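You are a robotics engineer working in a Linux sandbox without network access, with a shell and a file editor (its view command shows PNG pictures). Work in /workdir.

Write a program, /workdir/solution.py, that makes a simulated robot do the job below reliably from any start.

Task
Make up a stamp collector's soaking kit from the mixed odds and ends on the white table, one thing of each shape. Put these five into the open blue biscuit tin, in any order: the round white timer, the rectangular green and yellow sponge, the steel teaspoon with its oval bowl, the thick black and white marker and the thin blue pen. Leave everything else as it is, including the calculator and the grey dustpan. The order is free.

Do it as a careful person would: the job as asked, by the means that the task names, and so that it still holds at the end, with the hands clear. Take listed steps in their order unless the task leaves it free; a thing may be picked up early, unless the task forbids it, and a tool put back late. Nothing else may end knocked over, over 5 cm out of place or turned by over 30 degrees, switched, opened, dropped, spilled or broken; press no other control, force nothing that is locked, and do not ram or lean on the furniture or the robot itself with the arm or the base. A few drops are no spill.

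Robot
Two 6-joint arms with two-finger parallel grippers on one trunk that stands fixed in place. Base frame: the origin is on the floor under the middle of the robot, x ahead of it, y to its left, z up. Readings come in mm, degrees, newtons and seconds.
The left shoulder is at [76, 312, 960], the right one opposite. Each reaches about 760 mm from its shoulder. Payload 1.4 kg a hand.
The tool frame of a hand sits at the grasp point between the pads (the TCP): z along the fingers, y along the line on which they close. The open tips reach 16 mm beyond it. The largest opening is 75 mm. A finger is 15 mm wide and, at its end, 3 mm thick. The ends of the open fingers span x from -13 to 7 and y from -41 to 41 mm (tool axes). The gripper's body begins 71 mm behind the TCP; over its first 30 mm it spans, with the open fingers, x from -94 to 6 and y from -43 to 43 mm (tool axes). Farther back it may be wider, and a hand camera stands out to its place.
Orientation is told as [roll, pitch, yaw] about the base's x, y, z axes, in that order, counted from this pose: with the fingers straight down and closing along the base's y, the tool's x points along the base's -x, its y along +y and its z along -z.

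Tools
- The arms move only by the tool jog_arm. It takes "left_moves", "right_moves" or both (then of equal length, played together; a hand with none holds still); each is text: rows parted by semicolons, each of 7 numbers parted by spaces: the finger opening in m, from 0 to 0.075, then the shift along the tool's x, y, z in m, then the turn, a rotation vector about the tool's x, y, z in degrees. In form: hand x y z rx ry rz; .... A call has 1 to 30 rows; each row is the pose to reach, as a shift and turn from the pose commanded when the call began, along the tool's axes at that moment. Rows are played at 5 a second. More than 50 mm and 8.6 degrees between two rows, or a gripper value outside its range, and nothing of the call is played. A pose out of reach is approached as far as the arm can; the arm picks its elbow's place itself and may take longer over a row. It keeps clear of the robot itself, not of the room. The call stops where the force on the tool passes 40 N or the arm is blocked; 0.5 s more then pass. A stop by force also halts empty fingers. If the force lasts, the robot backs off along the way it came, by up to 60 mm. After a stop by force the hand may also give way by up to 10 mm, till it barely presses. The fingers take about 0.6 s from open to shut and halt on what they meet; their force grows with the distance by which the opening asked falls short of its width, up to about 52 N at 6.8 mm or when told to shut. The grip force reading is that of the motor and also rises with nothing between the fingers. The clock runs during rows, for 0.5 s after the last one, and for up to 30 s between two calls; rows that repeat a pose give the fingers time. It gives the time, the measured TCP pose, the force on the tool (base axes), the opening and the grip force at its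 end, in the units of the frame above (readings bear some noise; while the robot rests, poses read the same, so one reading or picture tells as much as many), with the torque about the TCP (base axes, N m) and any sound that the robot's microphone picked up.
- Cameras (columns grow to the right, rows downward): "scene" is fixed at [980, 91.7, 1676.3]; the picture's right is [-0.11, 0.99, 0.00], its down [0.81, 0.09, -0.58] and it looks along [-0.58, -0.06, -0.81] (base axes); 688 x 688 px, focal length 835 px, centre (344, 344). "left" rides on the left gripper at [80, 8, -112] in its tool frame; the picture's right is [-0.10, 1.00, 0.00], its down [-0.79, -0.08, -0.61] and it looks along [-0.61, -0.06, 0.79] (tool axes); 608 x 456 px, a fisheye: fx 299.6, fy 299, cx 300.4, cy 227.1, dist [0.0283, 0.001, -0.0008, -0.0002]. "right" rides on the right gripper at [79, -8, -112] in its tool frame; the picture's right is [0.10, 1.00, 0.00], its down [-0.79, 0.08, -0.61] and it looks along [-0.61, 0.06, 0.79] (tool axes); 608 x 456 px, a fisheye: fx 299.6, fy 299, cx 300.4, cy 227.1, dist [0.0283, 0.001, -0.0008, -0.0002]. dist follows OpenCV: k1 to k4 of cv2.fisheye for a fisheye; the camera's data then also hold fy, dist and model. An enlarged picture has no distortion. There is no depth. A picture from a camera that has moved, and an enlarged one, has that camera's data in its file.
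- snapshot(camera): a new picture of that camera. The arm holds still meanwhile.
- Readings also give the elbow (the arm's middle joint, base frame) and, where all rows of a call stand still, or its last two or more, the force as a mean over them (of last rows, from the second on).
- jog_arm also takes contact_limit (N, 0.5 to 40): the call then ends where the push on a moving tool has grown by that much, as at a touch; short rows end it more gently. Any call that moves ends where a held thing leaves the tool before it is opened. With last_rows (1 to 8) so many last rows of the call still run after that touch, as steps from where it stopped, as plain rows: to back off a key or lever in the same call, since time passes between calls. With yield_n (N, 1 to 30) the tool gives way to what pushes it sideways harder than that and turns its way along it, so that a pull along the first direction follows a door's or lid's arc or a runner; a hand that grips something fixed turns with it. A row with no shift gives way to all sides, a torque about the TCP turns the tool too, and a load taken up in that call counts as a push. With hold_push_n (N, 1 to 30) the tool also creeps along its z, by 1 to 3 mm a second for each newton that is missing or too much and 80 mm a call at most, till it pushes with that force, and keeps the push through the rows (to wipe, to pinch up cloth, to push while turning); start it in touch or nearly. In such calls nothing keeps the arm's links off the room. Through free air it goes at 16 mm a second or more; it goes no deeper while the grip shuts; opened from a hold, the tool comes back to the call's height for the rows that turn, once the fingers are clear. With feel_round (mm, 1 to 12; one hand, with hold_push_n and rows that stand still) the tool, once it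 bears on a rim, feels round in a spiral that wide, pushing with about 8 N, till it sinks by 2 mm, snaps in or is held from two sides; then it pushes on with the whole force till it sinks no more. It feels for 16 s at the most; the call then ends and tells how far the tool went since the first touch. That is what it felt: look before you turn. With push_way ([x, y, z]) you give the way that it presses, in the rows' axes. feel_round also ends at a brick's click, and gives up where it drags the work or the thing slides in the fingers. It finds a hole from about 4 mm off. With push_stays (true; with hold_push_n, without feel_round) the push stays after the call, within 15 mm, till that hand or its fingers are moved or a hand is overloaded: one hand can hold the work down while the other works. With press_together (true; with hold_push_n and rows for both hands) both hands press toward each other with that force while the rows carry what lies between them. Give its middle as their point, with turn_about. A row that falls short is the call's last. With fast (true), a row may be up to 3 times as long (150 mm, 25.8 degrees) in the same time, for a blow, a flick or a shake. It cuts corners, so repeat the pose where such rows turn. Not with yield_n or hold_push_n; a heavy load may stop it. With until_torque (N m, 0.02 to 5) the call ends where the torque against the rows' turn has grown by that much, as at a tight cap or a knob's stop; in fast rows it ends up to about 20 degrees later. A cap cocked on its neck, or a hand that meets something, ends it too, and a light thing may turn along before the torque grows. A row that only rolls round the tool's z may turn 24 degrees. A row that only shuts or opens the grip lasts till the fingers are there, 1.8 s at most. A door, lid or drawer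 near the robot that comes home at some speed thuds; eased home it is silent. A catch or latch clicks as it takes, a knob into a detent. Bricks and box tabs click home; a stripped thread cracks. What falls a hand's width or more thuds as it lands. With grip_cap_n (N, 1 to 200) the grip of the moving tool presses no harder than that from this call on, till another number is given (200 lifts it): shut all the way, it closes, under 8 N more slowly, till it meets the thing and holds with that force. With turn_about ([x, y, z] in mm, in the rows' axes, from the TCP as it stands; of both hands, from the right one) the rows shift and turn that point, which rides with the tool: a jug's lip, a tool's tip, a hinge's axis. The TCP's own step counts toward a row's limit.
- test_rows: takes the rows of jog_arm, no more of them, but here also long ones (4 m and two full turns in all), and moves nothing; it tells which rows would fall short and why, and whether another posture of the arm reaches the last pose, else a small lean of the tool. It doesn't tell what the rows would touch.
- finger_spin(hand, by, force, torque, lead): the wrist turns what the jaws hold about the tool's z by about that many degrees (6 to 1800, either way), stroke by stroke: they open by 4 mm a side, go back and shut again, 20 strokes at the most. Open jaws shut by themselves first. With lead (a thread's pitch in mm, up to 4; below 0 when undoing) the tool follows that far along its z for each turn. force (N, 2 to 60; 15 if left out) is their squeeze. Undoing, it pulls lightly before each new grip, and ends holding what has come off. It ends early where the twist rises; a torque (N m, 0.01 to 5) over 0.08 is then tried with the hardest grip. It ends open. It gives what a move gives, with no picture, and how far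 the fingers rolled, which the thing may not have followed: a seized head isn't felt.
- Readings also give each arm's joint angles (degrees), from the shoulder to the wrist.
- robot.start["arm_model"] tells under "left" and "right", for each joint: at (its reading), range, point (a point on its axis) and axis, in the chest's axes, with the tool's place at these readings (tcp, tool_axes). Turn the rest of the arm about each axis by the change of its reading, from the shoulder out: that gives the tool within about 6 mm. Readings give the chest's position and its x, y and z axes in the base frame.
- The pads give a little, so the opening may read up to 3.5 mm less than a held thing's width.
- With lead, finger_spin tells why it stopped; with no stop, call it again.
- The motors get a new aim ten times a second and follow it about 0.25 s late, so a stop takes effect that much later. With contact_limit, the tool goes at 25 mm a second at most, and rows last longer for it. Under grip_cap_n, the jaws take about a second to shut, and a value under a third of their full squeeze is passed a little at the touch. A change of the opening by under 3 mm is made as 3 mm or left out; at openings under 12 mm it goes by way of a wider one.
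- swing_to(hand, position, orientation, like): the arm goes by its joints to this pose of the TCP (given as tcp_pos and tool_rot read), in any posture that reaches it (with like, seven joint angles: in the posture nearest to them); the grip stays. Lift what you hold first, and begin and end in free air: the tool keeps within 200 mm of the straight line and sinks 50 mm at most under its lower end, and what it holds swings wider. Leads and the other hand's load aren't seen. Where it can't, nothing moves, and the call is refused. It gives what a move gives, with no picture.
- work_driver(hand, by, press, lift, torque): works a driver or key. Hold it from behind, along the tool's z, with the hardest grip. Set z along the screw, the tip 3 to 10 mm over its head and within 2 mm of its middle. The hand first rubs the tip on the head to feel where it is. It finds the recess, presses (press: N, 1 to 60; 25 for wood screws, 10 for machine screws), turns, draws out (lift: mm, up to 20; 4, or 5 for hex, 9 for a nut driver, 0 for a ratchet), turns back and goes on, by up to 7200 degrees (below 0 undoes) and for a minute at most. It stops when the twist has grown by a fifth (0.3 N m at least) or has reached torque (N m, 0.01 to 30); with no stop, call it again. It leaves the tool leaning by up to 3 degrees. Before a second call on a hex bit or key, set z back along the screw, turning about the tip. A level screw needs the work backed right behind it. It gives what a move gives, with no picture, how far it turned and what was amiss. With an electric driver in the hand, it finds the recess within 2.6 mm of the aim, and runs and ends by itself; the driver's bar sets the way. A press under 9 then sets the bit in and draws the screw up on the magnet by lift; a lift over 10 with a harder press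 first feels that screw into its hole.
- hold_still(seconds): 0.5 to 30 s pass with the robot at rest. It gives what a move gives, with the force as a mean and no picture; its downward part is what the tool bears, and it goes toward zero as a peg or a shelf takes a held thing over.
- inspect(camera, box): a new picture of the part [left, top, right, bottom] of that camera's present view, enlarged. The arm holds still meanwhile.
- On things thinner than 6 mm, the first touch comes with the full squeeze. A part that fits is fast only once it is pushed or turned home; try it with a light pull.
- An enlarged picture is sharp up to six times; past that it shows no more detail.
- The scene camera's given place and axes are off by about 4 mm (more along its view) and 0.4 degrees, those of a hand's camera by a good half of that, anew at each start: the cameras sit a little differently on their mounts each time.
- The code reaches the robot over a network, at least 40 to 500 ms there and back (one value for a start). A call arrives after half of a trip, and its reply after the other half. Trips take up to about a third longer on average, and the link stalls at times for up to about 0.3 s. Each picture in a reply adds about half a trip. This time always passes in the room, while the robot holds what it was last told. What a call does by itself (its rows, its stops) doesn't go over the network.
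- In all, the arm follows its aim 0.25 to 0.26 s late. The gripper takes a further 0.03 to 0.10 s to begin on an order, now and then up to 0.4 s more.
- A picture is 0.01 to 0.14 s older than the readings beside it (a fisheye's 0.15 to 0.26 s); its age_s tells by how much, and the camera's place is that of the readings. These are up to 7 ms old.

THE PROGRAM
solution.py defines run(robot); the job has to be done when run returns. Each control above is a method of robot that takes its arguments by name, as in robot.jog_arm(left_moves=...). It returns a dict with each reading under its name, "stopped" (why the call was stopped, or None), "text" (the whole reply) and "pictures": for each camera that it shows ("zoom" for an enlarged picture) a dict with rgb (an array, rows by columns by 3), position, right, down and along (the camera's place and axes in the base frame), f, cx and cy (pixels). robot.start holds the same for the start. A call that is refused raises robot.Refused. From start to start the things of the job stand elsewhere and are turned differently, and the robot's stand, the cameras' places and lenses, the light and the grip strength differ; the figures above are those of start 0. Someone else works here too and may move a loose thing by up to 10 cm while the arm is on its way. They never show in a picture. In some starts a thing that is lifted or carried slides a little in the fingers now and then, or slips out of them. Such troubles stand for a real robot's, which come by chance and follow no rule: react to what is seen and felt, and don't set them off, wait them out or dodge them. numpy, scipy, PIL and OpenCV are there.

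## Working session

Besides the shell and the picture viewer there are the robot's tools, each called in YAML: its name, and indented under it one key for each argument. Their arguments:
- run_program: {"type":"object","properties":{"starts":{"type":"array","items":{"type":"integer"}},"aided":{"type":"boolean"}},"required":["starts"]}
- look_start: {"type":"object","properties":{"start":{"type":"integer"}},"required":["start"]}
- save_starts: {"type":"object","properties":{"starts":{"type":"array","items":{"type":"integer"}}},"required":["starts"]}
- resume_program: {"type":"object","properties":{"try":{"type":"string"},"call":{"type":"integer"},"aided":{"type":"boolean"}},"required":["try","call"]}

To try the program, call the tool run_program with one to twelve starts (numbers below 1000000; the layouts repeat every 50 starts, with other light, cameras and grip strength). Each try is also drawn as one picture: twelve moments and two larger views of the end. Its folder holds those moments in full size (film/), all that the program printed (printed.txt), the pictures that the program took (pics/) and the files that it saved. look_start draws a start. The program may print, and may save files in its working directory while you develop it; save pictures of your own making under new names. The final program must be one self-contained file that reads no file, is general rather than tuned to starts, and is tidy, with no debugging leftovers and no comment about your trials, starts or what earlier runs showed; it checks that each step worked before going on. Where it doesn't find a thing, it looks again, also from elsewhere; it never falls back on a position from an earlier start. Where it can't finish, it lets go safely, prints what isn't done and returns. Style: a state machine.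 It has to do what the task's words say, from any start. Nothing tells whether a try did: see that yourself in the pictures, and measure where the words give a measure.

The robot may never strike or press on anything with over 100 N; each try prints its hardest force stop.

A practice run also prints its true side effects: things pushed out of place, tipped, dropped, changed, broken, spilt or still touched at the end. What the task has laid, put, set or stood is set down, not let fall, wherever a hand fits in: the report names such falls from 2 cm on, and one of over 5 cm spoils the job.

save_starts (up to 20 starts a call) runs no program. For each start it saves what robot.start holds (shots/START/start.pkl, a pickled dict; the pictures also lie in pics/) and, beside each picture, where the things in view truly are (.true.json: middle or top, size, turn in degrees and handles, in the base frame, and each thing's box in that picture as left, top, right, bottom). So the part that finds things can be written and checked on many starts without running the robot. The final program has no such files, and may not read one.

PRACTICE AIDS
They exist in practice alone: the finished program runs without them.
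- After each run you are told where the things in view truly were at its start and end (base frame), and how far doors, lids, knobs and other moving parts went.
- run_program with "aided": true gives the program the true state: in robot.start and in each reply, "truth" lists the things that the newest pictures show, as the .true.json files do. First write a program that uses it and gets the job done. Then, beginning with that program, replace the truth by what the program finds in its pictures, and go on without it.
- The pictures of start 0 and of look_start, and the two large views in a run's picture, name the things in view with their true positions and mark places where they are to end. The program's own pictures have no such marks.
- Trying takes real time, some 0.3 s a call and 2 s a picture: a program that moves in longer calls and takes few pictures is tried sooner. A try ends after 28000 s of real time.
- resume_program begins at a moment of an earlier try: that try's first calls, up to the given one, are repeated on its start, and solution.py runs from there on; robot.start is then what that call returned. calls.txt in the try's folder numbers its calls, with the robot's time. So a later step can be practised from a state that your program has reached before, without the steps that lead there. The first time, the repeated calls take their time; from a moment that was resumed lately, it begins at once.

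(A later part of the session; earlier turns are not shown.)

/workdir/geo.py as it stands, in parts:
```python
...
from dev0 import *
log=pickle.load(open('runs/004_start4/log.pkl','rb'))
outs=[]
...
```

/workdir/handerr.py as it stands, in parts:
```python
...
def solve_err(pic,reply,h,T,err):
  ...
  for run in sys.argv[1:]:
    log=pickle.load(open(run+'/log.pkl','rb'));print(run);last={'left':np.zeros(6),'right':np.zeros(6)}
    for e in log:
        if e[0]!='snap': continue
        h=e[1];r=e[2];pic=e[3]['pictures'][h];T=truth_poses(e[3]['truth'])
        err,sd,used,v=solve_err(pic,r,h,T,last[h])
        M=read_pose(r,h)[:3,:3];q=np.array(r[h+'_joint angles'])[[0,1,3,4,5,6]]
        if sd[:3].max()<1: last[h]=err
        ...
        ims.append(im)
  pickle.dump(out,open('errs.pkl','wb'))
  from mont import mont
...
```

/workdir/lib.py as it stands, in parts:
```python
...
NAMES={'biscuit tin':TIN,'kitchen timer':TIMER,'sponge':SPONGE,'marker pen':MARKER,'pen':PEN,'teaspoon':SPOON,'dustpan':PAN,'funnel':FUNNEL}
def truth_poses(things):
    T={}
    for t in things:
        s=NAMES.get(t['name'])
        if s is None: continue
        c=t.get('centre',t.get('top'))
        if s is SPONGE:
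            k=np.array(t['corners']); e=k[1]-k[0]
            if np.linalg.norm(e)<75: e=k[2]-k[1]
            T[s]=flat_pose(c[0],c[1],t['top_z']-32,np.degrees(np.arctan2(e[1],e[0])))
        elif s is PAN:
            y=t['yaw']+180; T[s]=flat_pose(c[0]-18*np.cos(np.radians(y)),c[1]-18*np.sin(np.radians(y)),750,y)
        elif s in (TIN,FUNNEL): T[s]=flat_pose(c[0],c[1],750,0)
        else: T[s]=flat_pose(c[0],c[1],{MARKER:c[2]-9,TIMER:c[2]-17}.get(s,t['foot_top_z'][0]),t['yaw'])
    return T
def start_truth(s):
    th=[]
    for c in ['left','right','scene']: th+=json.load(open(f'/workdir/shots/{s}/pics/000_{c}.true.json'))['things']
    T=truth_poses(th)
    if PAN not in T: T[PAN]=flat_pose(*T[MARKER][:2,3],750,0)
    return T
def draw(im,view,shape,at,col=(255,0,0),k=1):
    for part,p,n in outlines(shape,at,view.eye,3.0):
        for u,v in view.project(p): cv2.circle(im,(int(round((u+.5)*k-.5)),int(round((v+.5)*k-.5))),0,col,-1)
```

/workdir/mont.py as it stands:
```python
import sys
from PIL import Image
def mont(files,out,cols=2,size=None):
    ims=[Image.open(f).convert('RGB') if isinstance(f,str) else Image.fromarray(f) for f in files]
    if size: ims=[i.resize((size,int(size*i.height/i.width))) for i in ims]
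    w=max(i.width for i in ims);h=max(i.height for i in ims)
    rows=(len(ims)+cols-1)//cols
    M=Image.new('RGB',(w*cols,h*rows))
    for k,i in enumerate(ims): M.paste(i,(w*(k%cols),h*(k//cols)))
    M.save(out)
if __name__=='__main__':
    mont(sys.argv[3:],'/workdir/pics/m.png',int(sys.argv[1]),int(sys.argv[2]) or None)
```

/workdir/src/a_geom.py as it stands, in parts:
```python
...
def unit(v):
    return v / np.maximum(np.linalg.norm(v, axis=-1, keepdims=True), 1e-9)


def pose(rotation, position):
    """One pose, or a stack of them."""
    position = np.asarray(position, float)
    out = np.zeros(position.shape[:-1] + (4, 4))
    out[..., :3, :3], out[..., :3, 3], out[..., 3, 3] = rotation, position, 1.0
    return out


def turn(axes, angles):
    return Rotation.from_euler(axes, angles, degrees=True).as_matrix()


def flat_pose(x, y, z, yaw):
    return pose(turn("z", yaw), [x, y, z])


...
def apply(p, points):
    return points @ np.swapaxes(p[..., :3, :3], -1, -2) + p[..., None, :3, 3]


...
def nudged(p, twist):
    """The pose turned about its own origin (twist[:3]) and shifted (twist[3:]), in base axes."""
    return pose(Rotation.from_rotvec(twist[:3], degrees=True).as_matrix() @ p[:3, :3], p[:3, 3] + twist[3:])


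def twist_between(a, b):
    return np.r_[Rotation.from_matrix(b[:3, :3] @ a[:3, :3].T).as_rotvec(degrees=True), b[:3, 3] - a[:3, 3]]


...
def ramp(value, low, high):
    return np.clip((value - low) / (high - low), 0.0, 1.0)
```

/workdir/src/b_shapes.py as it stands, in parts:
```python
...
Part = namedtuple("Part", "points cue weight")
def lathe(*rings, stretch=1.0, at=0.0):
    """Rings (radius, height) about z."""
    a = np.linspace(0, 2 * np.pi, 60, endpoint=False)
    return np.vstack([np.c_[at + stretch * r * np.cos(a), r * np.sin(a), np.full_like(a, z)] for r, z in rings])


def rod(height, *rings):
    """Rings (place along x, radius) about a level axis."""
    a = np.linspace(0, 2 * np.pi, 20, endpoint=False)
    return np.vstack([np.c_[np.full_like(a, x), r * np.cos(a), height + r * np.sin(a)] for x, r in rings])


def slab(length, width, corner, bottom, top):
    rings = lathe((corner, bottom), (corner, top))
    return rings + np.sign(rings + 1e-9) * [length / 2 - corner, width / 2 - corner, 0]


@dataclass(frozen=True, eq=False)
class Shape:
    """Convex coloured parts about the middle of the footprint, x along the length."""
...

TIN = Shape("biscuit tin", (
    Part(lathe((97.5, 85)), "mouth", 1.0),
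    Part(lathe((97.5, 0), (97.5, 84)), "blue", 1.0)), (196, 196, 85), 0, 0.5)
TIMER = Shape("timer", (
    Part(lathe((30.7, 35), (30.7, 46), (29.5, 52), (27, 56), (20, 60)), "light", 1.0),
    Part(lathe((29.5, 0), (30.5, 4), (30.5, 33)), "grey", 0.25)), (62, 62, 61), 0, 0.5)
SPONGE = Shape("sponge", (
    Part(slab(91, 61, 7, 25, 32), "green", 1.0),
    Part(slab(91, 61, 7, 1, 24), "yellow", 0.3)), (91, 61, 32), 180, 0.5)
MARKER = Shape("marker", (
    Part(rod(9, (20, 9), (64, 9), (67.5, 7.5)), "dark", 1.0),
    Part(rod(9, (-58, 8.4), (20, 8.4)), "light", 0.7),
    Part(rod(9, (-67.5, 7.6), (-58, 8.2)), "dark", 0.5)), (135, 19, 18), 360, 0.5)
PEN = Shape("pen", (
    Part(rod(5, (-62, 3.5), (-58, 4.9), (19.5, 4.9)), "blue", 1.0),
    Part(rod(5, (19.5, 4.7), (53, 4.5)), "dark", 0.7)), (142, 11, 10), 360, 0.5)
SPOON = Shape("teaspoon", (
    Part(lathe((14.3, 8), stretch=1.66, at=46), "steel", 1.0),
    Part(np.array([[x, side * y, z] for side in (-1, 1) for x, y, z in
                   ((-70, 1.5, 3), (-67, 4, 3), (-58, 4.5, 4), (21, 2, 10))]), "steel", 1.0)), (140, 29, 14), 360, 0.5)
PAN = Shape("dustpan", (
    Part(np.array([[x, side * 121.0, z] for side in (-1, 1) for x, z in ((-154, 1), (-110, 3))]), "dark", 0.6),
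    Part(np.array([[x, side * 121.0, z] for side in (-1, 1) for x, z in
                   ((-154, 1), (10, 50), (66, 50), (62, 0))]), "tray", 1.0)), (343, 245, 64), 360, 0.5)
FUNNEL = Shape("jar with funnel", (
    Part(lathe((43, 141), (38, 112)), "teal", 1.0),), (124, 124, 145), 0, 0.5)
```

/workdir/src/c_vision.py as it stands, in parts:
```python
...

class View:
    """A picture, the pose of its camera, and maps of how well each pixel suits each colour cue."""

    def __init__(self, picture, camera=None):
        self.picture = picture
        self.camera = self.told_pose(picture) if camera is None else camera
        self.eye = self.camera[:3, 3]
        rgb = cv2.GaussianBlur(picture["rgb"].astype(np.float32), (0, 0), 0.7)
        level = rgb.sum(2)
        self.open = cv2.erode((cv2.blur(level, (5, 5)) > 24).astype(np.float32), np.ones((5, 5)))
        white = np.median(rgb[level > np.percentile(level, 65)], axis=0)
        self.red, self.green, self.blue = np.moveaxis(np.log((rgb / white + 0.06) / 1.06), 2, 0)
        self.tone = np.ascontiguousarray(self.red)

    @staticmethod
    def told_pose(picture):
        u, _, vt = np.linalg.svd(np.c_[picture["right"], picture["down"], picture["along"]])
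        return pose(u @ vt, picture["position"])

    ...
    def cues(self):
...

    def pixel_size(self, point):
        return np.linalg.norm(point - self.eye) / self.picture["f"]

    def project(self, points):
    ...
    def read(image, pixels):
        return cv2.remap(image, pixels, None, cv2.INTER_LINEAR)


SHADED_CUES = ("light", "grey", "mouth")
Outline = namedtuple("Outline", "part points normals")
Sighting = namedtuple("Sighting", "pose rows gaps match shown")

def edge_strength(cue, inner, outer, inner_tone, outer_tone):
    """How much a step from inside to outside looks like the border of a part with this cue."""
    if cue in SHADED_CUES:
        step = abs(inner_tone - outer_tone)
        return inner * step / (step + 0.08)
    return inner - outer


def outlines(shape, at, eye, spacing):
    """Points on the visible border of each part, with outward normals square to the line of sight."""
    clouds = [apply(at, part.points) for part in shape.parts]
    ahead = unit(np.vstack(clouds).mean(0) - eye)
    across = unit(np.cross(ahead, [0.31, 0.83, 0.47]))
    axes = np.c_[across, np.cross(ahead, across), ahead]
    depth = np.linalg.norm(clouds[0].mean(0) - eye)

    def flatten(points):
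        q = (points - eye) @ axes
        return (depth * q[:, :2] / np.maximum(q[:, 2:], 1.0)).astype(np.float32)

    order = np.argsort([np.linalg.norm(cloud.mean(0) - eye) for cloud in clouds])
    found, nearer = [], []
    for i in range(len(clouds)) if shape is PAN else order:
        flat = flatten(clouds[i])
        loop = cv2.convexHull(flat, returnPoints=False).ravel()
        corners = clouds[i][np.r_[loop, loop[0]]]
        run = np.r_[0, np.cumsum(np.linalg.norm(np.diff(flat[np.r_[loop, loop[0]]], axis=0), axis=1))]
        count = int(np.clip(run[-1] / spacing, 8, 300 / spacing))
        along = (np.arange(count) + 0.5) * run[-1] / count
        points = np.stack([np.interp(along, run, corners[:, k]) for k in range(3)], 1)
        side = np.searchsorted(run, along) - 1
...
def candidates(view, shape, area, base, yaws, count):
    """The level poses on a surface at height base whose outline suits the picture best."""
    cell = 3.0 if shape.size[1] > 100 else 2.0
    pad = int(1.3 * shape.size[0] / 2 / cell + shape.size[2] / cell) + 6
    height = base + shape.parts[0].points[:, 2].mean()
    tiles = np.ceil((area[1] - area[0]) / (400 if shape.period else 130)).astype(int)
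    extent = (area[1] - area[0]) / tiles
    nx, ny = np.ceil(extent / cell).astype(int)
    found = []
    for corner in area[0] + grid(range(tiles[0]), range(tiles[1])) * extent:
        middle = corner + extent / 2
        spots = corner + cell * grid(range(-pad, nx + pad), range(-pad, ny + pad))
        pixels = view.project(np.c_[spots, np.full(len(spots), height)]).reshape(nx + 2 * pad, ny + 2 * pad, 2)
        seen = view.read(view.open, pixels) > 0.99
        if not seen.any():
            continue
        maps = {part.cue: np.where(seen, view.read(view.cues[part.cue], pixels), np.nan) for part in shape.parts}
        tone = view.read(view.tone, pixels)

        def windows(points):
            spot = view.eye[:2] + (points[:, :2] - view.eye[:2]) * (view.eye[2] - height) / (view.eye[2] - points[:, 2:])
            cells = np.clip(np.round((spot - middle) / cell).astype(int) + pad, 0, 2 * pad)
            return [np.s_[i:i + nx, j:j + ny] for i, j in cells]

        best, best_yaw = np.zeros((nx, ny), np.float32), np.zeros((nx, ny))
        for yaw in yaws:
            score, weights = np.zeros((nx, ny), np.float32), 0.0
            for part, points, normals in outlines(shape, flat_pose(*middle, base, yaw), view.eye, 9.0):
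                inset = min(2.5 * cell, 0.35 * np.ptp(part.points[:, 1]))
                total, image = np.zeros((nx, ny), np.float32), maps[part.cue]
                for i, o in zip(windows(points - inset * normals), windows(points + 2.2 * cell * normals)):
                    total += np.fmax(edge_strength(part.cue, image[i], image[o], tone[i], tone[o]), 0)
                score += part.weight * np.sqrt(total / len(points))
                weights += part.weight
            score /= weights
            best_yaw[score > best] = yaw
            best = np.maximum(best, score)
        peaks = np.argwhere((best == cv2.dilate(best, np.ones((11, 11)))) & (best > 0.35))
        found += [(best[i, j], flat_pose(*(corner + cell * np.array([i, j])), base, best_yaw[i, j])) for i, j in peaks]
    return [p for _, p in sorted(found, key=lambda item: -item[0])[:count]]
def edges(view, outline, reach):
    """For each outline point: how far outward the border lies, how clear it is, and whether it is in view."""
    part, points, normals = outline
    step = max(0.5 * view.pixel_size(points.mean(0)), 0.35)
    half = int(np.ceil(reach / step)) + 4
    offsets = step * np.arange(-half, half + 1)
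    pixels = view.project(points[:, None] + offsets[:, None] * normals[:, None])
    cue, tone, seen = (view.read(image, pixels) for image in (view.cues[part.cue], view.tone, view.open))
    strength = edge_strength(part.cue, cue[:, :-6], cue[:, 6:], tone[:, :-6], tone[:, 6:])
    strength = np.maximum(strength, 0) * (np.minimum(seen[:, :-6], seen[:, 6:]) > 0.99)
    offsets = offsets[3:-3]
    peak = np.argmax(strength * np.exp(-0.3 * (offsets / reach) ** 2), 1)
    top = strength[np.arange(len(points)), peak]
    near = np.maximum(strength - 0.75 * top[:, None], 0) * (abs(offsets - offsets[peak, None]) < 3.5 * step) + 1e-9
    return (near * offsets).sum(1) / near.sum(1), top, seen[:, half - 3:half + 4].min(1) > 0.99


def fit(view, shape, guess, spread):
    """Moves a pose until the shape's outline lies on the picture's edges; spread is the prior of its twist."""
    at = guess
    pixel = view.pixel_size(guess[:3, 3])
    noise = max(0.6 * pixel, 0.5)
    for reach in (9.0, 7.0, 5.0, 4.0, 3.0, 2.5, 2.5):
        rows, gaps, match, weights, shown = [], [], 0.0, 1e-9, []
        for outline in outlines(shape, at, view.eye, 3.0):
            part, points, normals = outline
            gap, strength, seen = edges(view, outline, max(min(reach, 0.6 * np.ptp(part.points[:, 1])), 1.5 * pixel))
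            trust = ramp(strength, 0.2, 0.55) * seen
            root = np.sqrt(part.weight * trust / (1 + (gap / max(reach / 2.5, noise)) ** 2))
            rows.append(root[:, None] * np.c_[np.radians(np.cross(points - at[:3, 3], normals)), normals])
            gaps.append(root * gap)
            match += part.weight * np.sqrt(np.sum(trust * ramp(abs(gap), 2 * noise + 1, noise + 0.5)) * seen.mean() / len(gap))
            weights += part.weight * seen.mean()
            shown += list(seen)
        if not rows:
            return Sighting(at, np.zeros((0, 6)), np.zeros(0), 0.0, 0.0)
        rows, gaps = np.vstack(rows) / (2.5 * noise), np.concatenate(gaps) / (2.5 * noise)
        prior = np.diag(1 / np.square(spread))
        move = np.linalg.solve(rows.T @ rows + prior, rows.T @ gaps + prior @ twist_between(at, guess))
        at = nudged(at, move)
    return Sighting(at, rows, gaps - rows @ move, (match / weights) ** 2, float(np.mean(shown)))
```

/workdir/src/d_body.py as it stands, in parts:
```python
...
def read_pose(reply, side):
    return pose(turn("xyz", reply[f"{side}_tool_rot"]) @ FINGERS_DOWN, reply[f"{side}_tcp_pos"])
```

View /workdir/pics/m.png

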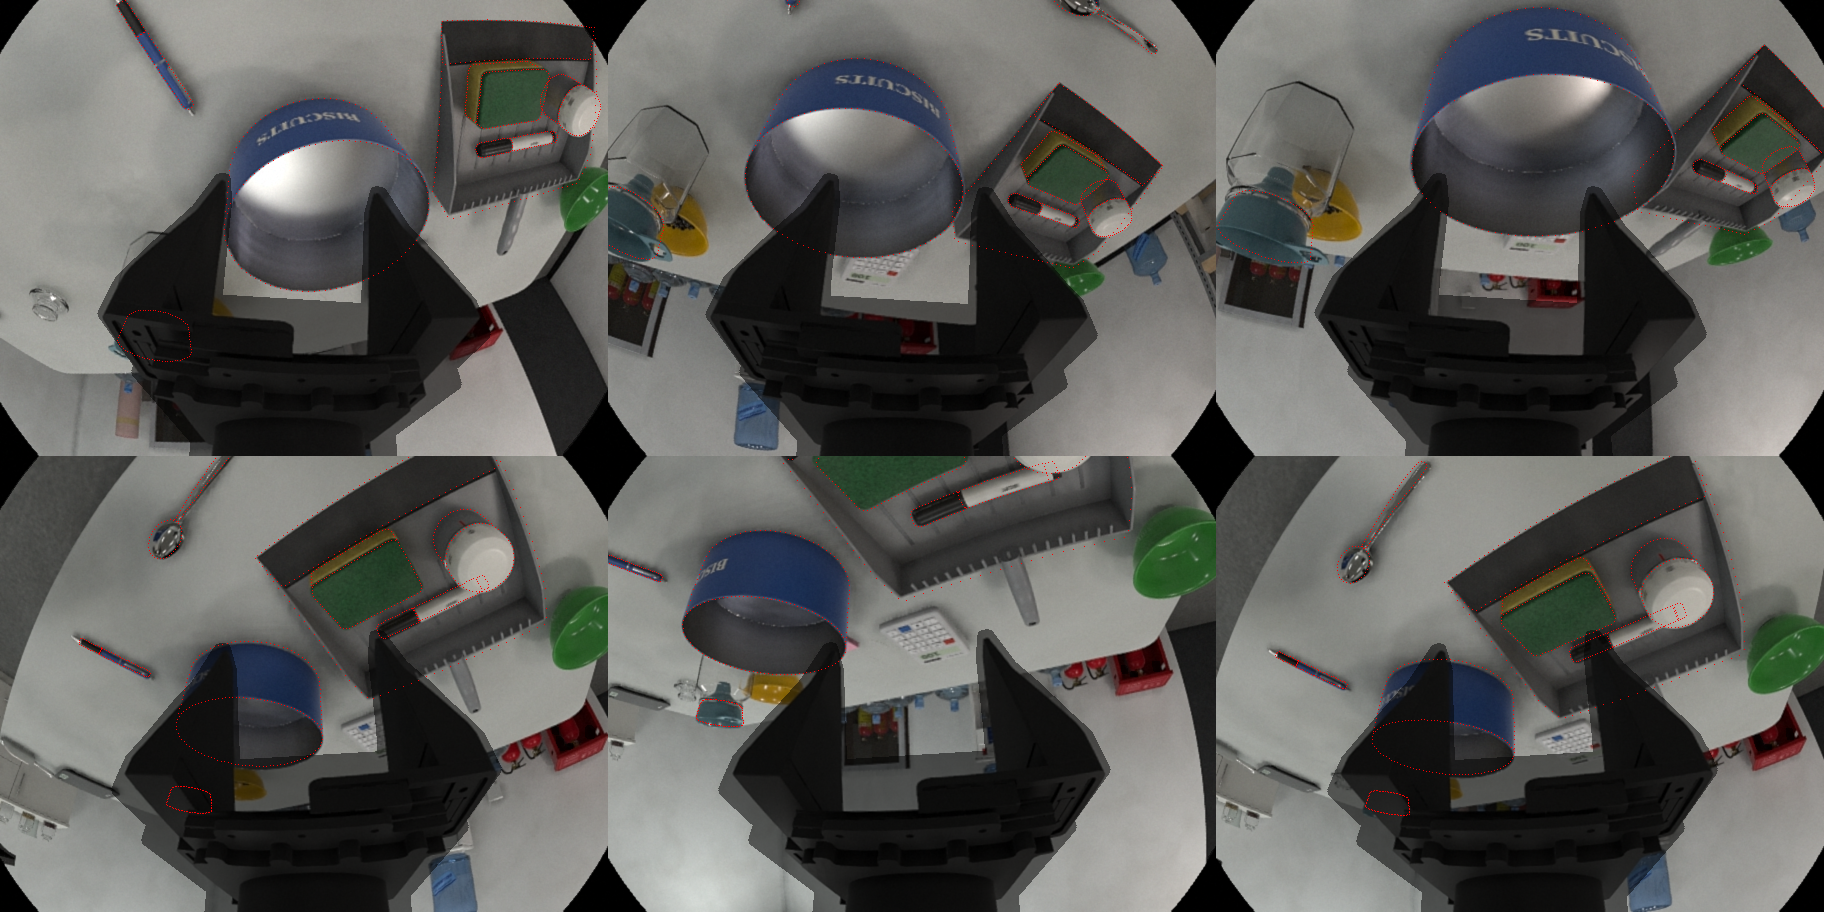

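```bash
cd /workdir; cat > ba.py <<'E'
from handerr import *
import os
P0=dict(tr=97.5,th=85,tb=97.5,tz=0,d1=30.7,z1=35,d2=30.7,d3=29.5,d4=27,z5=60,b0=29.5,b1=30.5,sl=91,sw=61,st=32,sg=25,yl=91,yw=61,yb=1,
 mc0=20,mc1=67.5,mcr=9,mbr=8.4,me0=-58,me1=-67.5,p0=-62,p1=19.5,p2=53,pr=4.9,pg=4.6)
def build(p):
    g=type('o',(),p)
    return {TIN:[lathe((g.tr,g.th)),lathe((g.tb,g.tz),(g.tr,g.th-1))],
    TIMER:[lathe((g.d1,g.z1),(g.d2,46),(g.d3,52),(g.d4,56),(20,g.z5)),lathe((g.b0,0),(g.b1,4),(g.b1,33))],
    SPONGE:[slab(g.sl,g.sw,7,g.sg,g.st),slab(g.yl,g.yw,7,g.yb,24)],
    MARKER:[rod(9,(g.mc0,g.mcr),(g.mc1-3.5,g.mcr),(g.mc1,7.5)),rod(9,(g.me0,g.mbr),(g.mc0,g.mbr)),rod(9,(g.me1,7.6),(g.me0,8.2))],
    PEN:[rod(5,(g.p0,3.5),(g.p0+4,g.pr),(g.p1,g.pr)),rod(5,(g.p1,g.pg),(g.p2,g.pg))]}
if not os.path.exists('ba.pkl'):
  D=[]
  for run in ['runs/004_start10','runs/004_start4','runs/004_start0']:
    log=pickle.load(open(run+'/log.pkl','rb'));last={'left':np.zeros(6),'right':np.zeros(6)}
    for e in log:
        if e[0]!='snap': continue
        h=e[1];r=e[2];pic=e[3]['pictures'][h];T=truth_poses(e[3]['truth'])
        err,sd,used,v=solve_err(pic,r,h,T,last[h])
        if sd[:3].max()>0.6: continue
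        last[h]=err;E=[]
        for sh,s in used:
            for o in outlines(sh,s.pose,v.eye,4.0):
                gap,st,seen=edges(v,o,2.5);ok=seen&(st>0.4)
                Q=o.points+gap[:,None]*o.normals;ray=unit(Q-v.eye);n=unit(o.normals-ray*np.sum(ray*o.normals,1)[:,None])
                k=[i for i,q in enumerate(sh.parts) if q is o.part][0]
                if ok.any(): E.append((sh.name,k,(n@v.camera[:3,:3])[ok],T[sh],v.pixel_size(Q.mean(0)),(ray@v.camera[:3,:3])[ok]))
        D.append([run,h,v.camera,E,r,View.told_pose(pic)])
  pickle.dump(D,open('ba.pkl','wb'))
D=pickle.load(open('ba.pkl','rb'));SH={s.name:s for s in NAMES.values()}
keys=list(P0);extra={}
def ix(k): return len(keys)+extra.setdefault(k,len(extra))
x=np.zeros(200)
for it in range(8):
    p={k:P0[k]+x[i] for i,k in enumerate(keys)};B=build(p);dB=[build({**p,k:p[k]+1}) for k in keys]
    H=np.zeros((200,200));g=np.zeros(200);back=[];allr={}
    for d in D:
        run,h,cam,E=d[:4];Js=[];Jc=[];R=[]
        for nm,k,nc,T,px,ray in E:
            sh=SH[nm];i0,i1,i2=ix((run,nm,'x')),ix((run,nm,'y')),ix((run,nm,'yaw'));ib=ix(('bias',sh.parts[k].cue));iF=ix(('F',run,h))
            T=nudged(T,np.array([0,0,x[i2],x[i0],x[i1],0]))
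            n=nc@cam[:3,:3].T;W=apply(T,B[sh][k]);S=(W-cam[:3,3])@n.T;a=S.argmax(0);r=S.max(0)+x[ib]*px;Ps=W[a]
            th=np.arccos(ray[:,2]);er=unit(ray*ray[:,2:]-UP);fj=np.linalg.norm(Ps-cam[:3,3],axis=1)*th*np.sum(er*nc,1)/100;r=r+fj*x[iF]
            J=np.zeros((len(r),200));nl=n@T[:3,:3]
            for i in range(len(keys)): J[:,i]=np.sum((dB[i][sh][k]-B[sh][k])[a]*nl,1)
            J[:,i0]=n[:,0];J[:,i1]=n[:,1];J[:,i2]=np.radians(np.cross(Ps-T[:3,3],n))[:,2];J[:,ib]=px;J[:,iF]=fj
            C=-np.c_[np.radians(np.cross(Ps-cam[:3,3],n)),n]
            w=1/np.sqrt(1+(r/0.7)**2)/max(px,0.8)
            Js.append(J*w[:,None]);Jc.append(C*w[:,None]);R.append(r*w);allr.setdefault((nm,k),[]).append(r)
        Js=np.vstack(Js);Jc=np.vstack(Jc);R=np.concatenate(R);Ci=np.linalg.inv(Jc.T@Jc);K=Js.T@Jc
        H+=Js.T@Js-K@Ci@K.T;g+=Js.T@R-K@Ci@Jc.T@R;back.append((Ci,Jc.T@R,K))
    pr=np.ones(200)*4
    for k,i in extra.items(): pr[len(keys)+i]=300 if k[-1] in('x','y','yaw') else 10
    dx=-np.linalg.solve(H+np.diag(pr),g+pr*x);x+=dx
    for d,(Ci,gc,K) in zip(D,back): d[2]=nudged(d[2],-Ci@(gc+K.T@dx))
print({k:round(float(P0[k]+x[i]),1) for i,k in enumerate(keys)})
print({k[1:]:round(float(x[len(keys)+i]),2) for k,i in extra.items() if k[0] in('bias','F')})
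print('max pose corr',max(abs(x[len(keys)+i]) for k,i in extra.items() if k[-1] in('x','y','yaw')))
print({k:round(float(np.median(abs(np.concatenate(v)))),2) for k,v in allr.items()})
out=[]
for run,h,cam,E,r,told in D:
    tool=read_pose(r,h);err=twist_between(tool,cam@np.linalg.inv(told)@tool);out.append((run,h,np.array(r[h+'_joint angles'])[[0,1,3,4,5,6]],err,tool))
pickle.dump(out,open('errs.pkl','wb'))
E
time python3 ba.py; cat > errs.py <<'E'
from lib import *
out=pickle.load(open('errs.pkl','rb'))
for key in sorted({(o[0],o[1]) for o in out}):
    O=[o for o in out if (o[0],o[1])==key];A=[]
    for run,h,q,err,tool in O:
        az=-q[0] if h=='left' else q[0];Z=turn('z',az)
        A.append(np.r_[Z.T@err[:3],Z.T@err[3:]])
    A=np.array(A);print(key,len(A),'arm-frame mean',A.mean(0),'sd',A.std(0))
    if key==('runs/004_start4','right'):
        for o,a in zip(O,A): print('   ',o[2].astype(int),a)
E
python3 errs.py
```

```text
{'tr': 95.3, 'th': 83.9, 'tb': 96.2, 'tz': 0.4, 'd1': 30.6, 'z1': 36.9, 'd2': 30.6, 'd3': 29.9, 'd4': 27.8, 'z5': 61.0, 'b0': 31.5, 'b1': 31.5, 'sl': 93.1, 'sw': 62.3, 'st': 30.1, 'sg': 24.8, 'yl': 90.8, 'yw': 64.9, 'yb': 0.9, 'mc0': 19.9, 'mc1': 67.1, 'mcr': 9.0, 'mbr': 7.0, 'me0': -57.7, 'me1': -66.5, 'p0': -61.9, 'p1': 19.6, 'p2': 53.0, 'pr': 4.7, 'pg': 4.1}
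{('light',): 0.12, ('runs/004_start10', 'right'): -0.17, ('grey',): -0.67, ('mouth',): 0.99, ('blue',): -0.66, ('green',): -0.43, ('yellow',): 0.57, ('dark',): -0.36, ('runs/004_start10', 'left'): -0.57, ('runs/004_start4', 'right'): -0.08, ('runs/004_start4', 'left'): -0.25, ('runs/004_start0', 'right'): 0.3, ('runs/004_start0', 'left'): -0.81}
max pose corr 0.269420744238728
{('timer', 0): 0.31, ('timer', 1): 0.48, ('biscuit tin', 0): 0.17, ('biscuit tin', 1): 0.14, ('sponge', 0): 0.21, ('sponge', 1): 0.24, ('marker', 0): 0.93, ('marker', 1): 0.66, ('marker', 2): 1.0, ('pen', 1): 0.53, ('pen', 0): 0.32}
('runs/004_start0', 'left') 24 arm-frame mean [ 1.  -3.4 -1.2  1.5 -2.6 -1. ] sd [0.2 1.  0.2 3.8 1.1 6.1]
('runs/004_start0', 'right') 23 arm-frame mean [-2.3  2.5 -1.2 -1.3 -5.9 -4.4] sd [0.3 0.1 0.2 0.7 2.  1.6]
('runs/004_start10', 'left') 23 arm-frame mean [-1.3 -1.1 -0.9 -3.   0.2 -1.1] sd [0.3 0.3 0.3 2.1 1.9 1.1]
('runs/004_start10', 'right') 23 arm-frame mean [ 3.3  3.9 -0.8 -3.8 -4.6 -6.4] sd [0.1 0.3 0.6 1.4 2.  2. ]
('runs/004_start4', 'left') 20 arm-frame mean [ 2.7  0.7 -1.2  1.   2.2 -8. ] sd [0.2 0.3 0.5 1.  1.9 1.2]
('runs/004_start4', 'right') 22 arm-frame mean [-0.2  0.7 -0.8  2.6  0.5 -6.1] sd [0.1 0.2 0.2 1.2 1.6 1.1]
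    [23 47 46 79 89  0] [-0.3  0.8 -0.7  2.4  0.8 -6.9]
    [14 35 69 67 89 30] [-0.3  1.1 -0.7  3.1  0.7 -4.8]
    [12 44 60 64 90  0] [-0.1  0.9 -1.   1.3  2.4 -6.9]
    [12 35 67 60 90  0] [-0.2  0.7 -0.7  2.8  2.7 -6.4]
    [12 35 60 67 90  0] [ 0.   0.7 -0.7  4.   1.9 -6.9]
    [12 35 68 60 90  0] [-0.1  0.9 -0.7  2.6  2.6 -6.9]
    [12 38 61 72 89  0] [-0.3  0.6 -1.   3.3 -0.2 -6.1]
    [16 41 65 57 89  0] [-0.2  0.9 -1.   2.9 -1.  -3.4]
    [21 33 75 67 89  0] [-0.4  0.5 -1.   2.5 -0.8 -6.5]
    [20 39 61 68 90  0] [-0.3  0.7 -0.6  2.1  2.3 -7.1]
    [20 40 53 76 90  0] [-0.2  0.6 -0.7  4.   1.6 -6.3]
    [20 40 61 68 90  0] [-0.3  1.  -0.7  1.9  1.7 -6.1]
    [ 19  26  84  57  91 -61] [-0.4  0.3 -0.6  1.   1.1 -7.4]
    [13 24 85 56 90  0] [-0.3  0.4 -0.6  1.8  2.3 -6.2]
    [13 38 72 51 90  0] [-0.2  0.8 -1.   2.6 -0.3 -5.5]
    [13 38 66 56 90  0] [-0.1  0.6 -1.   4.2 -0.1 -6.6]
    [13 38 71 51 90  0] [-0.2  0.5 -1.   4.9 -0.6 -3. ]
    [15 34 79 44 88 53] [ 0.2  0.4 -1.1  4.  -3.5 -6.7]
    [ 28  33  78  64  89 -34] [-0.4  0.8 -1.   0.1 -1.3 -6.4]
    [20 32 77 57 89  0] [-0.3  0.7 -1.   1.4 -0.9 -6.1]
    [20 32 71 63 89  0] [-0.3  0.6 -1.   3.2 -0.5 -6. ]
    [20 32 75 57 90  0] [-0.4  0.7 -1.   1.9  0.1 -5.3]
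real	0m50.150s
user	0m52.545s
sys	0m0.328s
```

```bash
cd /workdir; python3 - <<'E'
s=open('src/c_vision.py').read()
s=s.replace("""        self.red, self.green, self.blue = np.moveaxis(np.log((rgb / white + 0.06) / 1.06), 2, 0)
""","""        self.rgb = rgb / white
        self.red, self.green, self.blue = np.moveaxis(np.log((self.rgb + 0.06) / 1.06), 2, 0)
""")
old=s[s.index("    cue, tone, seen = (view.read"):s.index("def fit(")]
new='''    cue, tone, rgb, seen = (view.read(image, pixels) for image in (view.cues[part.cue], view.tone, view.rgb, view.open))
    strength = edge_strength(part.cue, cue[:, :-6], cue[:, 6:], tone[:, :-6], tone[:, 6:])
    strength = np.maximum(strength, 0) * (np.minimum(seen[:, :-6], seen[:, 6:]) > 0.99)
    slope = np.linalg.norm(rgb[:, 4:-2] - rgb[:, 2:-4], axis=2)
    offsets = offsets[3:-3]
    peak = np.argmax(strength * np.exp(-0.3 * (offsets / reach) ** 2), 1)
    slope *= abs(offsets - offsets[peak, None]) < 4.5 * step
    crest = np.maximum(slope - 0.7 * slope.max(1, keepdims=True), 0) + 1e-12
    return (crest @ offsets / crest.sum(1), strength[np.arange(len(points)), peak],
            seen[:, half - 3:half + 4].min(1) > 0.99)


'''
s=s.replace(old,new).replace("half = int(np.ceil(reach / step)) + 4","half = int(np.ceil(reach / step)) + 5")
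open('src/c_vision.py','w').write(s)
s=open('ba.py').read()
s=s.replace("pr=4.9,pg=4.6)","pr=4.9,pg=4.6,my=1,mz=0,py=1,sy=0,sx=0,ti=0)").replace("    return {TIN:","    B={TIN:").replace("(g.p2,g.pg))]}","""(g.p2,g.pg))]}
    B[MARKER]=[b+[0,g.my,g.mz] for b in B[MARKER]];B[PEN]=[b+[0,g.py,0] for b in B[PEN]];B[SPONGE]=[b+[g.sx,g.sy,0] for b in B[SPONGE]]
    return B""").replace("else 10\n","else (1e5 if k[0]=='F' else BW)\n").replace("import os","import os;BW=float(sys.argv[1])")
open('ba.py','w').write(s)
E
rm ba.pkl; python3 ba.py 10; python3 ba.py 1e6;  python3 errs.py | grep mean
```

```text
{'tr': 96.5, 'th': 83.7, 'tb': 97.4, 'tz': 0.6, 'd1': 30.9, 'z1': 35.4, 'd2': 30.8, 'd3': 30.4, 'd4': 28.3, 'z5': 60.8, 'b0': 30.9, 'b1': 30.9, 'sl': 93.1, 'sw': 62.5, 'st': 30.2, 'sg': 24.8, 'yl': 93.0, 'yw': 62.5, 'yb': 1.4, 'mc0': 18.6, 'mc1': 67.6, 'mcr': 9.2, 'mbr': 7.8, 'me0': -58.9, 'me1': -67.5, 'p0': -61.8, 'p1': 19.3, 'p2': 52.9, 'pr': 4.9, 'pg': 5.0, 'my': 1.3, 'mz': -1.5, 'py': 1.2, 'sy': 0.5, 'sx': 0.0, 'ti': 0.0}
{('light',): 0.21, ('runs/004_start10', 'right'): 0.0, ('grey',): -0.22, ('mouth',): 0.44, ('blue',): -0.08, ('green',): 0.39, ('yellow',): 0.73, ('dark',): -0.4, ('runs/004_start10', 'left'): -0.0, ('runs/004_start4', 'right'): 0.0, ('runs/004_start4', 'left'): -0.0, ('runs/004_start0', 'right'): 0.0, ('runs/004_start0', 'left'): -0.0}
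max pose corr 0.25779190118021794
{('timer', 0): 0.17, ('timer', 1): 0.44, ('biscuit tin', 0): 0.22, ('biscuit tin', 1): 0.13, ('sponge', 0): 0.17, ('sponge', 1): 0.17, ('marker', 0): 0.2, ('marker', 1): 0.22, ('marker', 2): 0.58, ('pen', 1): 0.18, ('pen', 0): 0.25}
{'tr': 96.9, 'th': 83.7, 'tb': 97.4, 'tz': 0.8, 'd1': 31.1, 'z1': 35.2, 'd2': 31.1, 'd3': 30.7, 'd4': 28.6, 'z5': 61.0, 'b0': 30.7, 'b1': 30.7, 'sl': 93.7, 'sw': 63.1, 'st': 30.5, 'sg': 24.6, 'yl': 94.1, 'yw': 63.8, 'yb': 1.0, 'mc0': 18.9, 'mc1': 67.2, 'mcr': 8.8, 'mbr': 8.0, 'me0': -59.0, 'me1': -67.1, 'p0': -61.8, 'p1': 19.4, 'p2': 52.6, 'pr': 4.8, 'pg': 4.4, 'my': 1.2, 'mz': -1.5, 'py': 1.3, 'sy': 0.6, 'sx': -0.2, 'ti': 0.0}
{('light',): 0.0, ('runs/004_start10', 'right'): 0.0, ('grey',): -0.0, ('mouth',): 0.0, ('blue',): -0.0, ('green',): 0.0, ('yellow',): 0.0, ('dark',): -0.0, ('runs/004_start10', 'left'): -0.0, ('runs/004_start4', 'right'): 0.0, ('runs/004_start4', 'left'): -0.0, ('runs/004_start0', 'right'): 0.0, ('runs/004_start0', 'left'): 0.0}
max pose corr 0.23611482624579094
{('timer', 0): 0.17, ('timer', 1): 0.42, ('biscuit tin', 0): 0.23, ('biscuit tin', 1): 0.13, ('sponge', 0): 0.17, ('sponge', 1): 0.17, ('marker', 0): 0.23, ('marker', 1): 0.22, ('marker', 2): 0.57, ('pen', 1): 0.16, ('pen', 0): 0.27}
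('runs/004_start0', 'left') 24 arm-frame mean [ 1.2 -3.1 -1.2 -0.  -3.2  2.1] sd [0.1 1.1 0.1 3.6 1.  5.9]
('runs/004_start0', 'right') 23 arm-frame mean [-2.3  2.6 -1.4 -1.3 -5.4 -4.6] sd [0.3 0.1 0.2 0.5 1.9 1.6]
('runs/004_start10', 'left') 22 arm-frame mean [-1.1 -0.6 -0.8 -3.9 -0.4  1.3] sd [0.3 0.2 0.3 1.8 1.6 0.9]
('runs/004_start10', 'right') 23 arm-frame mean [ 3.3  4.1 -0.9 -4.8 -4.7 -5.5] sd [0.1 0.3 0.6 1.3 1.8 2.3]
('runs/004_start4', 'left') 18 arm-frame mean [ 3.   1.2 -1.1  0.8  1.1 -6.1] sd [0.1 0.3 0.4 0.8 1.6 1. ]
('runs/004_start4', 'right') 22 arm-frame mean [-0.3  0.7 -1.   1.6  0.9 -5.4] sd [0.1 0.2 0.2 1.1 1.5 1. ]
```

```bash
cd /workdir; python3 - <<'E'
s=open('src/b_shapes.py').read()
s=s[:s.index('TIN = Shape')]
s=s.replace('''@dataclass(frozen''','''def mirrored(*corners):
    return np.array([(x, side * y, z) for x, y, z in corners for side in (-1.0, 1.0)])


@dataclass(frozen''')
s+='''TIN = Shape("biscuit tin", (
    Part(lathe((96.9, 83.7)), "mouth", 1.0),
    Part(lathe((97.4, 0.8), (97, 82.7)), "blue", 1.0)), (196, 196, 85), 0, 0.45)
TIMER = Shape("timer", (
    Part(lathe((31, 35.2), (31, 46), (30.6, 52), (28.5, 56), (20, 61)), "light", 1.0),
    Part(lathe((30.7, 0), (30.7, 33)), "grey", 0.25)), (62, 62, 61), 0, 0.66)
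SPONGE = Shape("sponge", (
    Part(slab(93.5, 63, 7, 24.6, 30.5), "green", 1.0),
    Part(slab(93.5, 63.5, 7, 1, 24), "yellow", 0.3)), (92, 62, 31), 180, 0.5)
MARKER = Shape("marker", (
    Part(rod(8.5, (19, 8.8), (64, 8.8), (67.3, 7.5)), "dark", 1.0),
    Part(rod(8.5, (-59, 8), (19, 8)), "light", 0.7),
    Part(rod(8.5, (-67.2, 7.6), (-59, 8.2)), "dark", 0.5)), (135, 18, 18), 360, 0.55)
PEN = Shape("pen", (
    Part(rod(5, (-61.8, 3.5), (-58, 4.8), (19.4, 4.8)), "blue", 1.0),
    Part(rod(5, (19.4, 4.5), (52.7, 4.5)), "dark", 0.7)), (142, 10, 10), 360, 0.55)
SPOON = Shape("teaspoon", (
    Part(lathe((14.3, 8), stretch=1.66, at=46), "steel", 1.0),
    Part(mirrored((-70, 1.5, 3), (-67, 4, 3), (-58, 4.5, 4), (21, 2, 10)), "steel", 1.0)), (140, 29, 14), 360, 0.55)
PAN = Shape("dustpan", (
    Part(mirrored((-154, 121, 1), (10, 121, 50), (66, 121, 50), (62, 119, 0)), "tray", 1.0),
    Part(mirrored((66, 11, 38), (66, 11, 52), (185, 12, 48), (185, 12, 62)), "tray", 0.3)), (380, 245, 64), 360, 0.4)
FUNNEL = Shape("jar with funnel", (
    Part(lathe((43, 141), (38, 112)), "teal", 1.0),), (124, 124, 145), 0, 0.25)


'''
open('src/b_shapes.py','w').write(s)
s=open('src/c_vision.py').read()
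old=s[s.index("        return {\n            \"blue\""):s.index("    def pixel_size")]
new='''        table = ramp(light, -0.65, -0.45) * plain
        steel, tray = ramp(odd, 0.06, 0.26), ramp(light, -0.2, -0.55)
        inside = {
            "blue": blueness,
            "green": ramp(green - np.maximum(red, blue), 0.05, 0.3),
            "yellow": ramp(np.minimum(red, green) - blue, 0.15, 0.55),
            "teal": ramp(np.minimum(green, blue) - red, 0.15, 0.45) * ramp(blue - green, 0.35, 0.22),
            "dark": ramp(light, -0.75, -1.25) * plain,
            "tray": tray * ramp(light, -2.0, -1.7) * plain,
            "steel": steel * plain,
            "light": ramp(light, -0.6, -0.3) * plain,
            "grey": ramp(light, -0.25, -0.5) * plain,
            "mouth": 1 - blueness,
            "table": table * ramp(odd, 0.2, 0.1),
        }
        outside = {**inside, "steel": np.maximum(steel, 1 - table), "tray": tray,
                   **dict.fromkeys(SHADED_CUES, red)}
        return {cue: (inside[cue], outside[cue]) for cue in inside}

'''
s=s.replace(old,new).replace("        self.tone = np.ascontiguousarray(self.red)\n","")
s=s.replace("np.moveaxis(np.log((self.rgb + 0.06) / 1.06), 2, 0)","cv2.split(np.log((self.rgb + 0.06) / 1.06))")
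s=s.replace('SHADED_CUES = ("light", "grey", "mouth")\n','').replace("class View:",'SHADED_CUES = ("light", "grey", "mouth")  # parts that may be lighter or darker than what is behind them\n\n\nclass View:')
old=s[s.index("def edge_strength"):s.index("def outlines")]
new='''def edge_strength(cue, own, other, inner, outer):
    """How much the step from the inner to the outer samples of a cue's two maps looks like a part's border."""
    if cue in SHADED_CUES:
        step = abs(other[inner] - other[outer])
        return own[inner] * step / (step + 0.08)
    return np.fmax(own[inner] - other[outer], 0)


'''
s=s.replace(old,new).replace("for i in range(len(clouds)) if shape is PAN else order:","for i in order:")
s=s.replace("cell = 3.0 if shape.size[1] > 100 else 2.0","cell = max(2.0, shape.size[1] / 45)").replace("(400 if shape.period else 130)","np.clip(4000 * cell / shape.size[2], 130, 400)")
s=s.replace("""        maps = {part.cue: np.where(seen, view.read(view.cues[part.cue], pixels), np.nan) for part in shape.parts}
        tone = view.read(view.tone, pixels)
""","""        maps = {part.cue: [np.where(seen, view.read(image, pixels), np.nan) for image in view.cues[part.cue]]
                for part in shape.parts}
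""")
s=s.replace("total, image = np.zeros((nx, ny), np.float32), maps[part.cue]","total = np.zeros((nx, ny), np.float32)").replace("np.fmax(edge_strength(part.cue, image[i], image[o], tone[i], tone[o]), 0)","np.fmax(edge_strength(part.cue, *maps[part.cue], i, o), 0)")
s=s.replace("""    cue, tone, rgb, seen = (view.read(image, pixels) for image in (view.cues[part.cue], view.tone, view.rgb, view.open))
    strength = edge_strength(part.cue, cue[:, :-6], cue[:, 6:], tone[:, :-6], tone[:, 6:])
    strength = np.maximum(strength, 0) * (np.minimum(seen[:, :-6], seen[:, 6:]) > 0.99)
""","""    own, other, rgb, seen = (view.read(image, pixels) for image in (*view.cues[part.cue], view.rgb, view.open))
    strength = edge_strength(part.cue, own, other, np.s_[:, :-6], np.s_[:, 6:])
    strength *= np.minimum(seen[:, :-6], seen[:, 6:]) > 0.99
""")
open('src/c_vision.py','w').write(s)
s=open('lib.py').read()
s=s.replace("        else: T[s]=flat_pose(c[0],c[1],{MARKER:c[2]-9,TIMER:c[2]-17}.get(s,t['foot_top_z'][0]),t['yaw'])",
"""        else: T[s]=flat_pose(c[0],c[1],{MARKER:c[2]-10,TIMER:c[2]-17}.get(s,t['foot_top_z'][0]),t['yaw'])@pose(np.eye(3),[0,1.2 if s in(MARKER,PEN) else 0,0])""")
s=s.replace("flat_pose(*T[MARKER][:2,3],750,0)","flat_pose(T[MARKER][0,3]-1.2,T[MARKER][1,3],750,0)")
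open('lib.py','w').write(s)
E
cat > crop.py <<'E'
from handerr import *
# enlarged overlays of the spoon and dustpan in hand pictures, camera from the other things
ims=[];pans=[]
for run in ['runs/004_start10','runs/004_start4','runs/004_start0']:
    log=pickle.load(open(run+'/log.pkl','rb'));last={'left':np.zeros(6),'right':np.zeros(6)};n=0;m=0
    for e in [e for e in log if e[0]=='snap'][::3]:
        h=e[1];r=e[2];pic=e[3]['pictures'][h];T=truth_poses(e[3]['truth'])
        err,sd,used,v=solve_err(pic,r,h,T,last[h])
        if sd[:3].max()>0.4: continue
        last[h]=err
        for sh,L,k in((SPOON,ims,3),(PAN,pans,1.6)):
            if sh not in T or len(L)>=(12 if sh is SPOON else 40): continue
            uv=v.project(apply(T[sh],np.vstack([p.points for p in sh.parts])))
            if uv.min()<3 or uv[:,0].max()>605 or uv[:,1].max()>300: continue
            im=cv2.resize(pic['rgb'],None,fx=k,fy=k,interpolation=cv2.INTER_CUBIC);draw(im,v,sh,T[sh],k=k)
            c=((uv.min(0)+uv.max(0))/2*k).astype(int);w=170 if sh is SPOON else 280
            im=np.pad(im,((w,w),(w,w),(0,0)));L.append(im[c[1]:c[1]+2*w,c[0]:c[0]+2*w].copy())
from mont import mont
mont(ims[::2],'pics/m.png',3);mont(pans[::len(pans)//3][:3],'pics/m2.png',3)
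E
python3 crop.py
```

```text
(no output)
```

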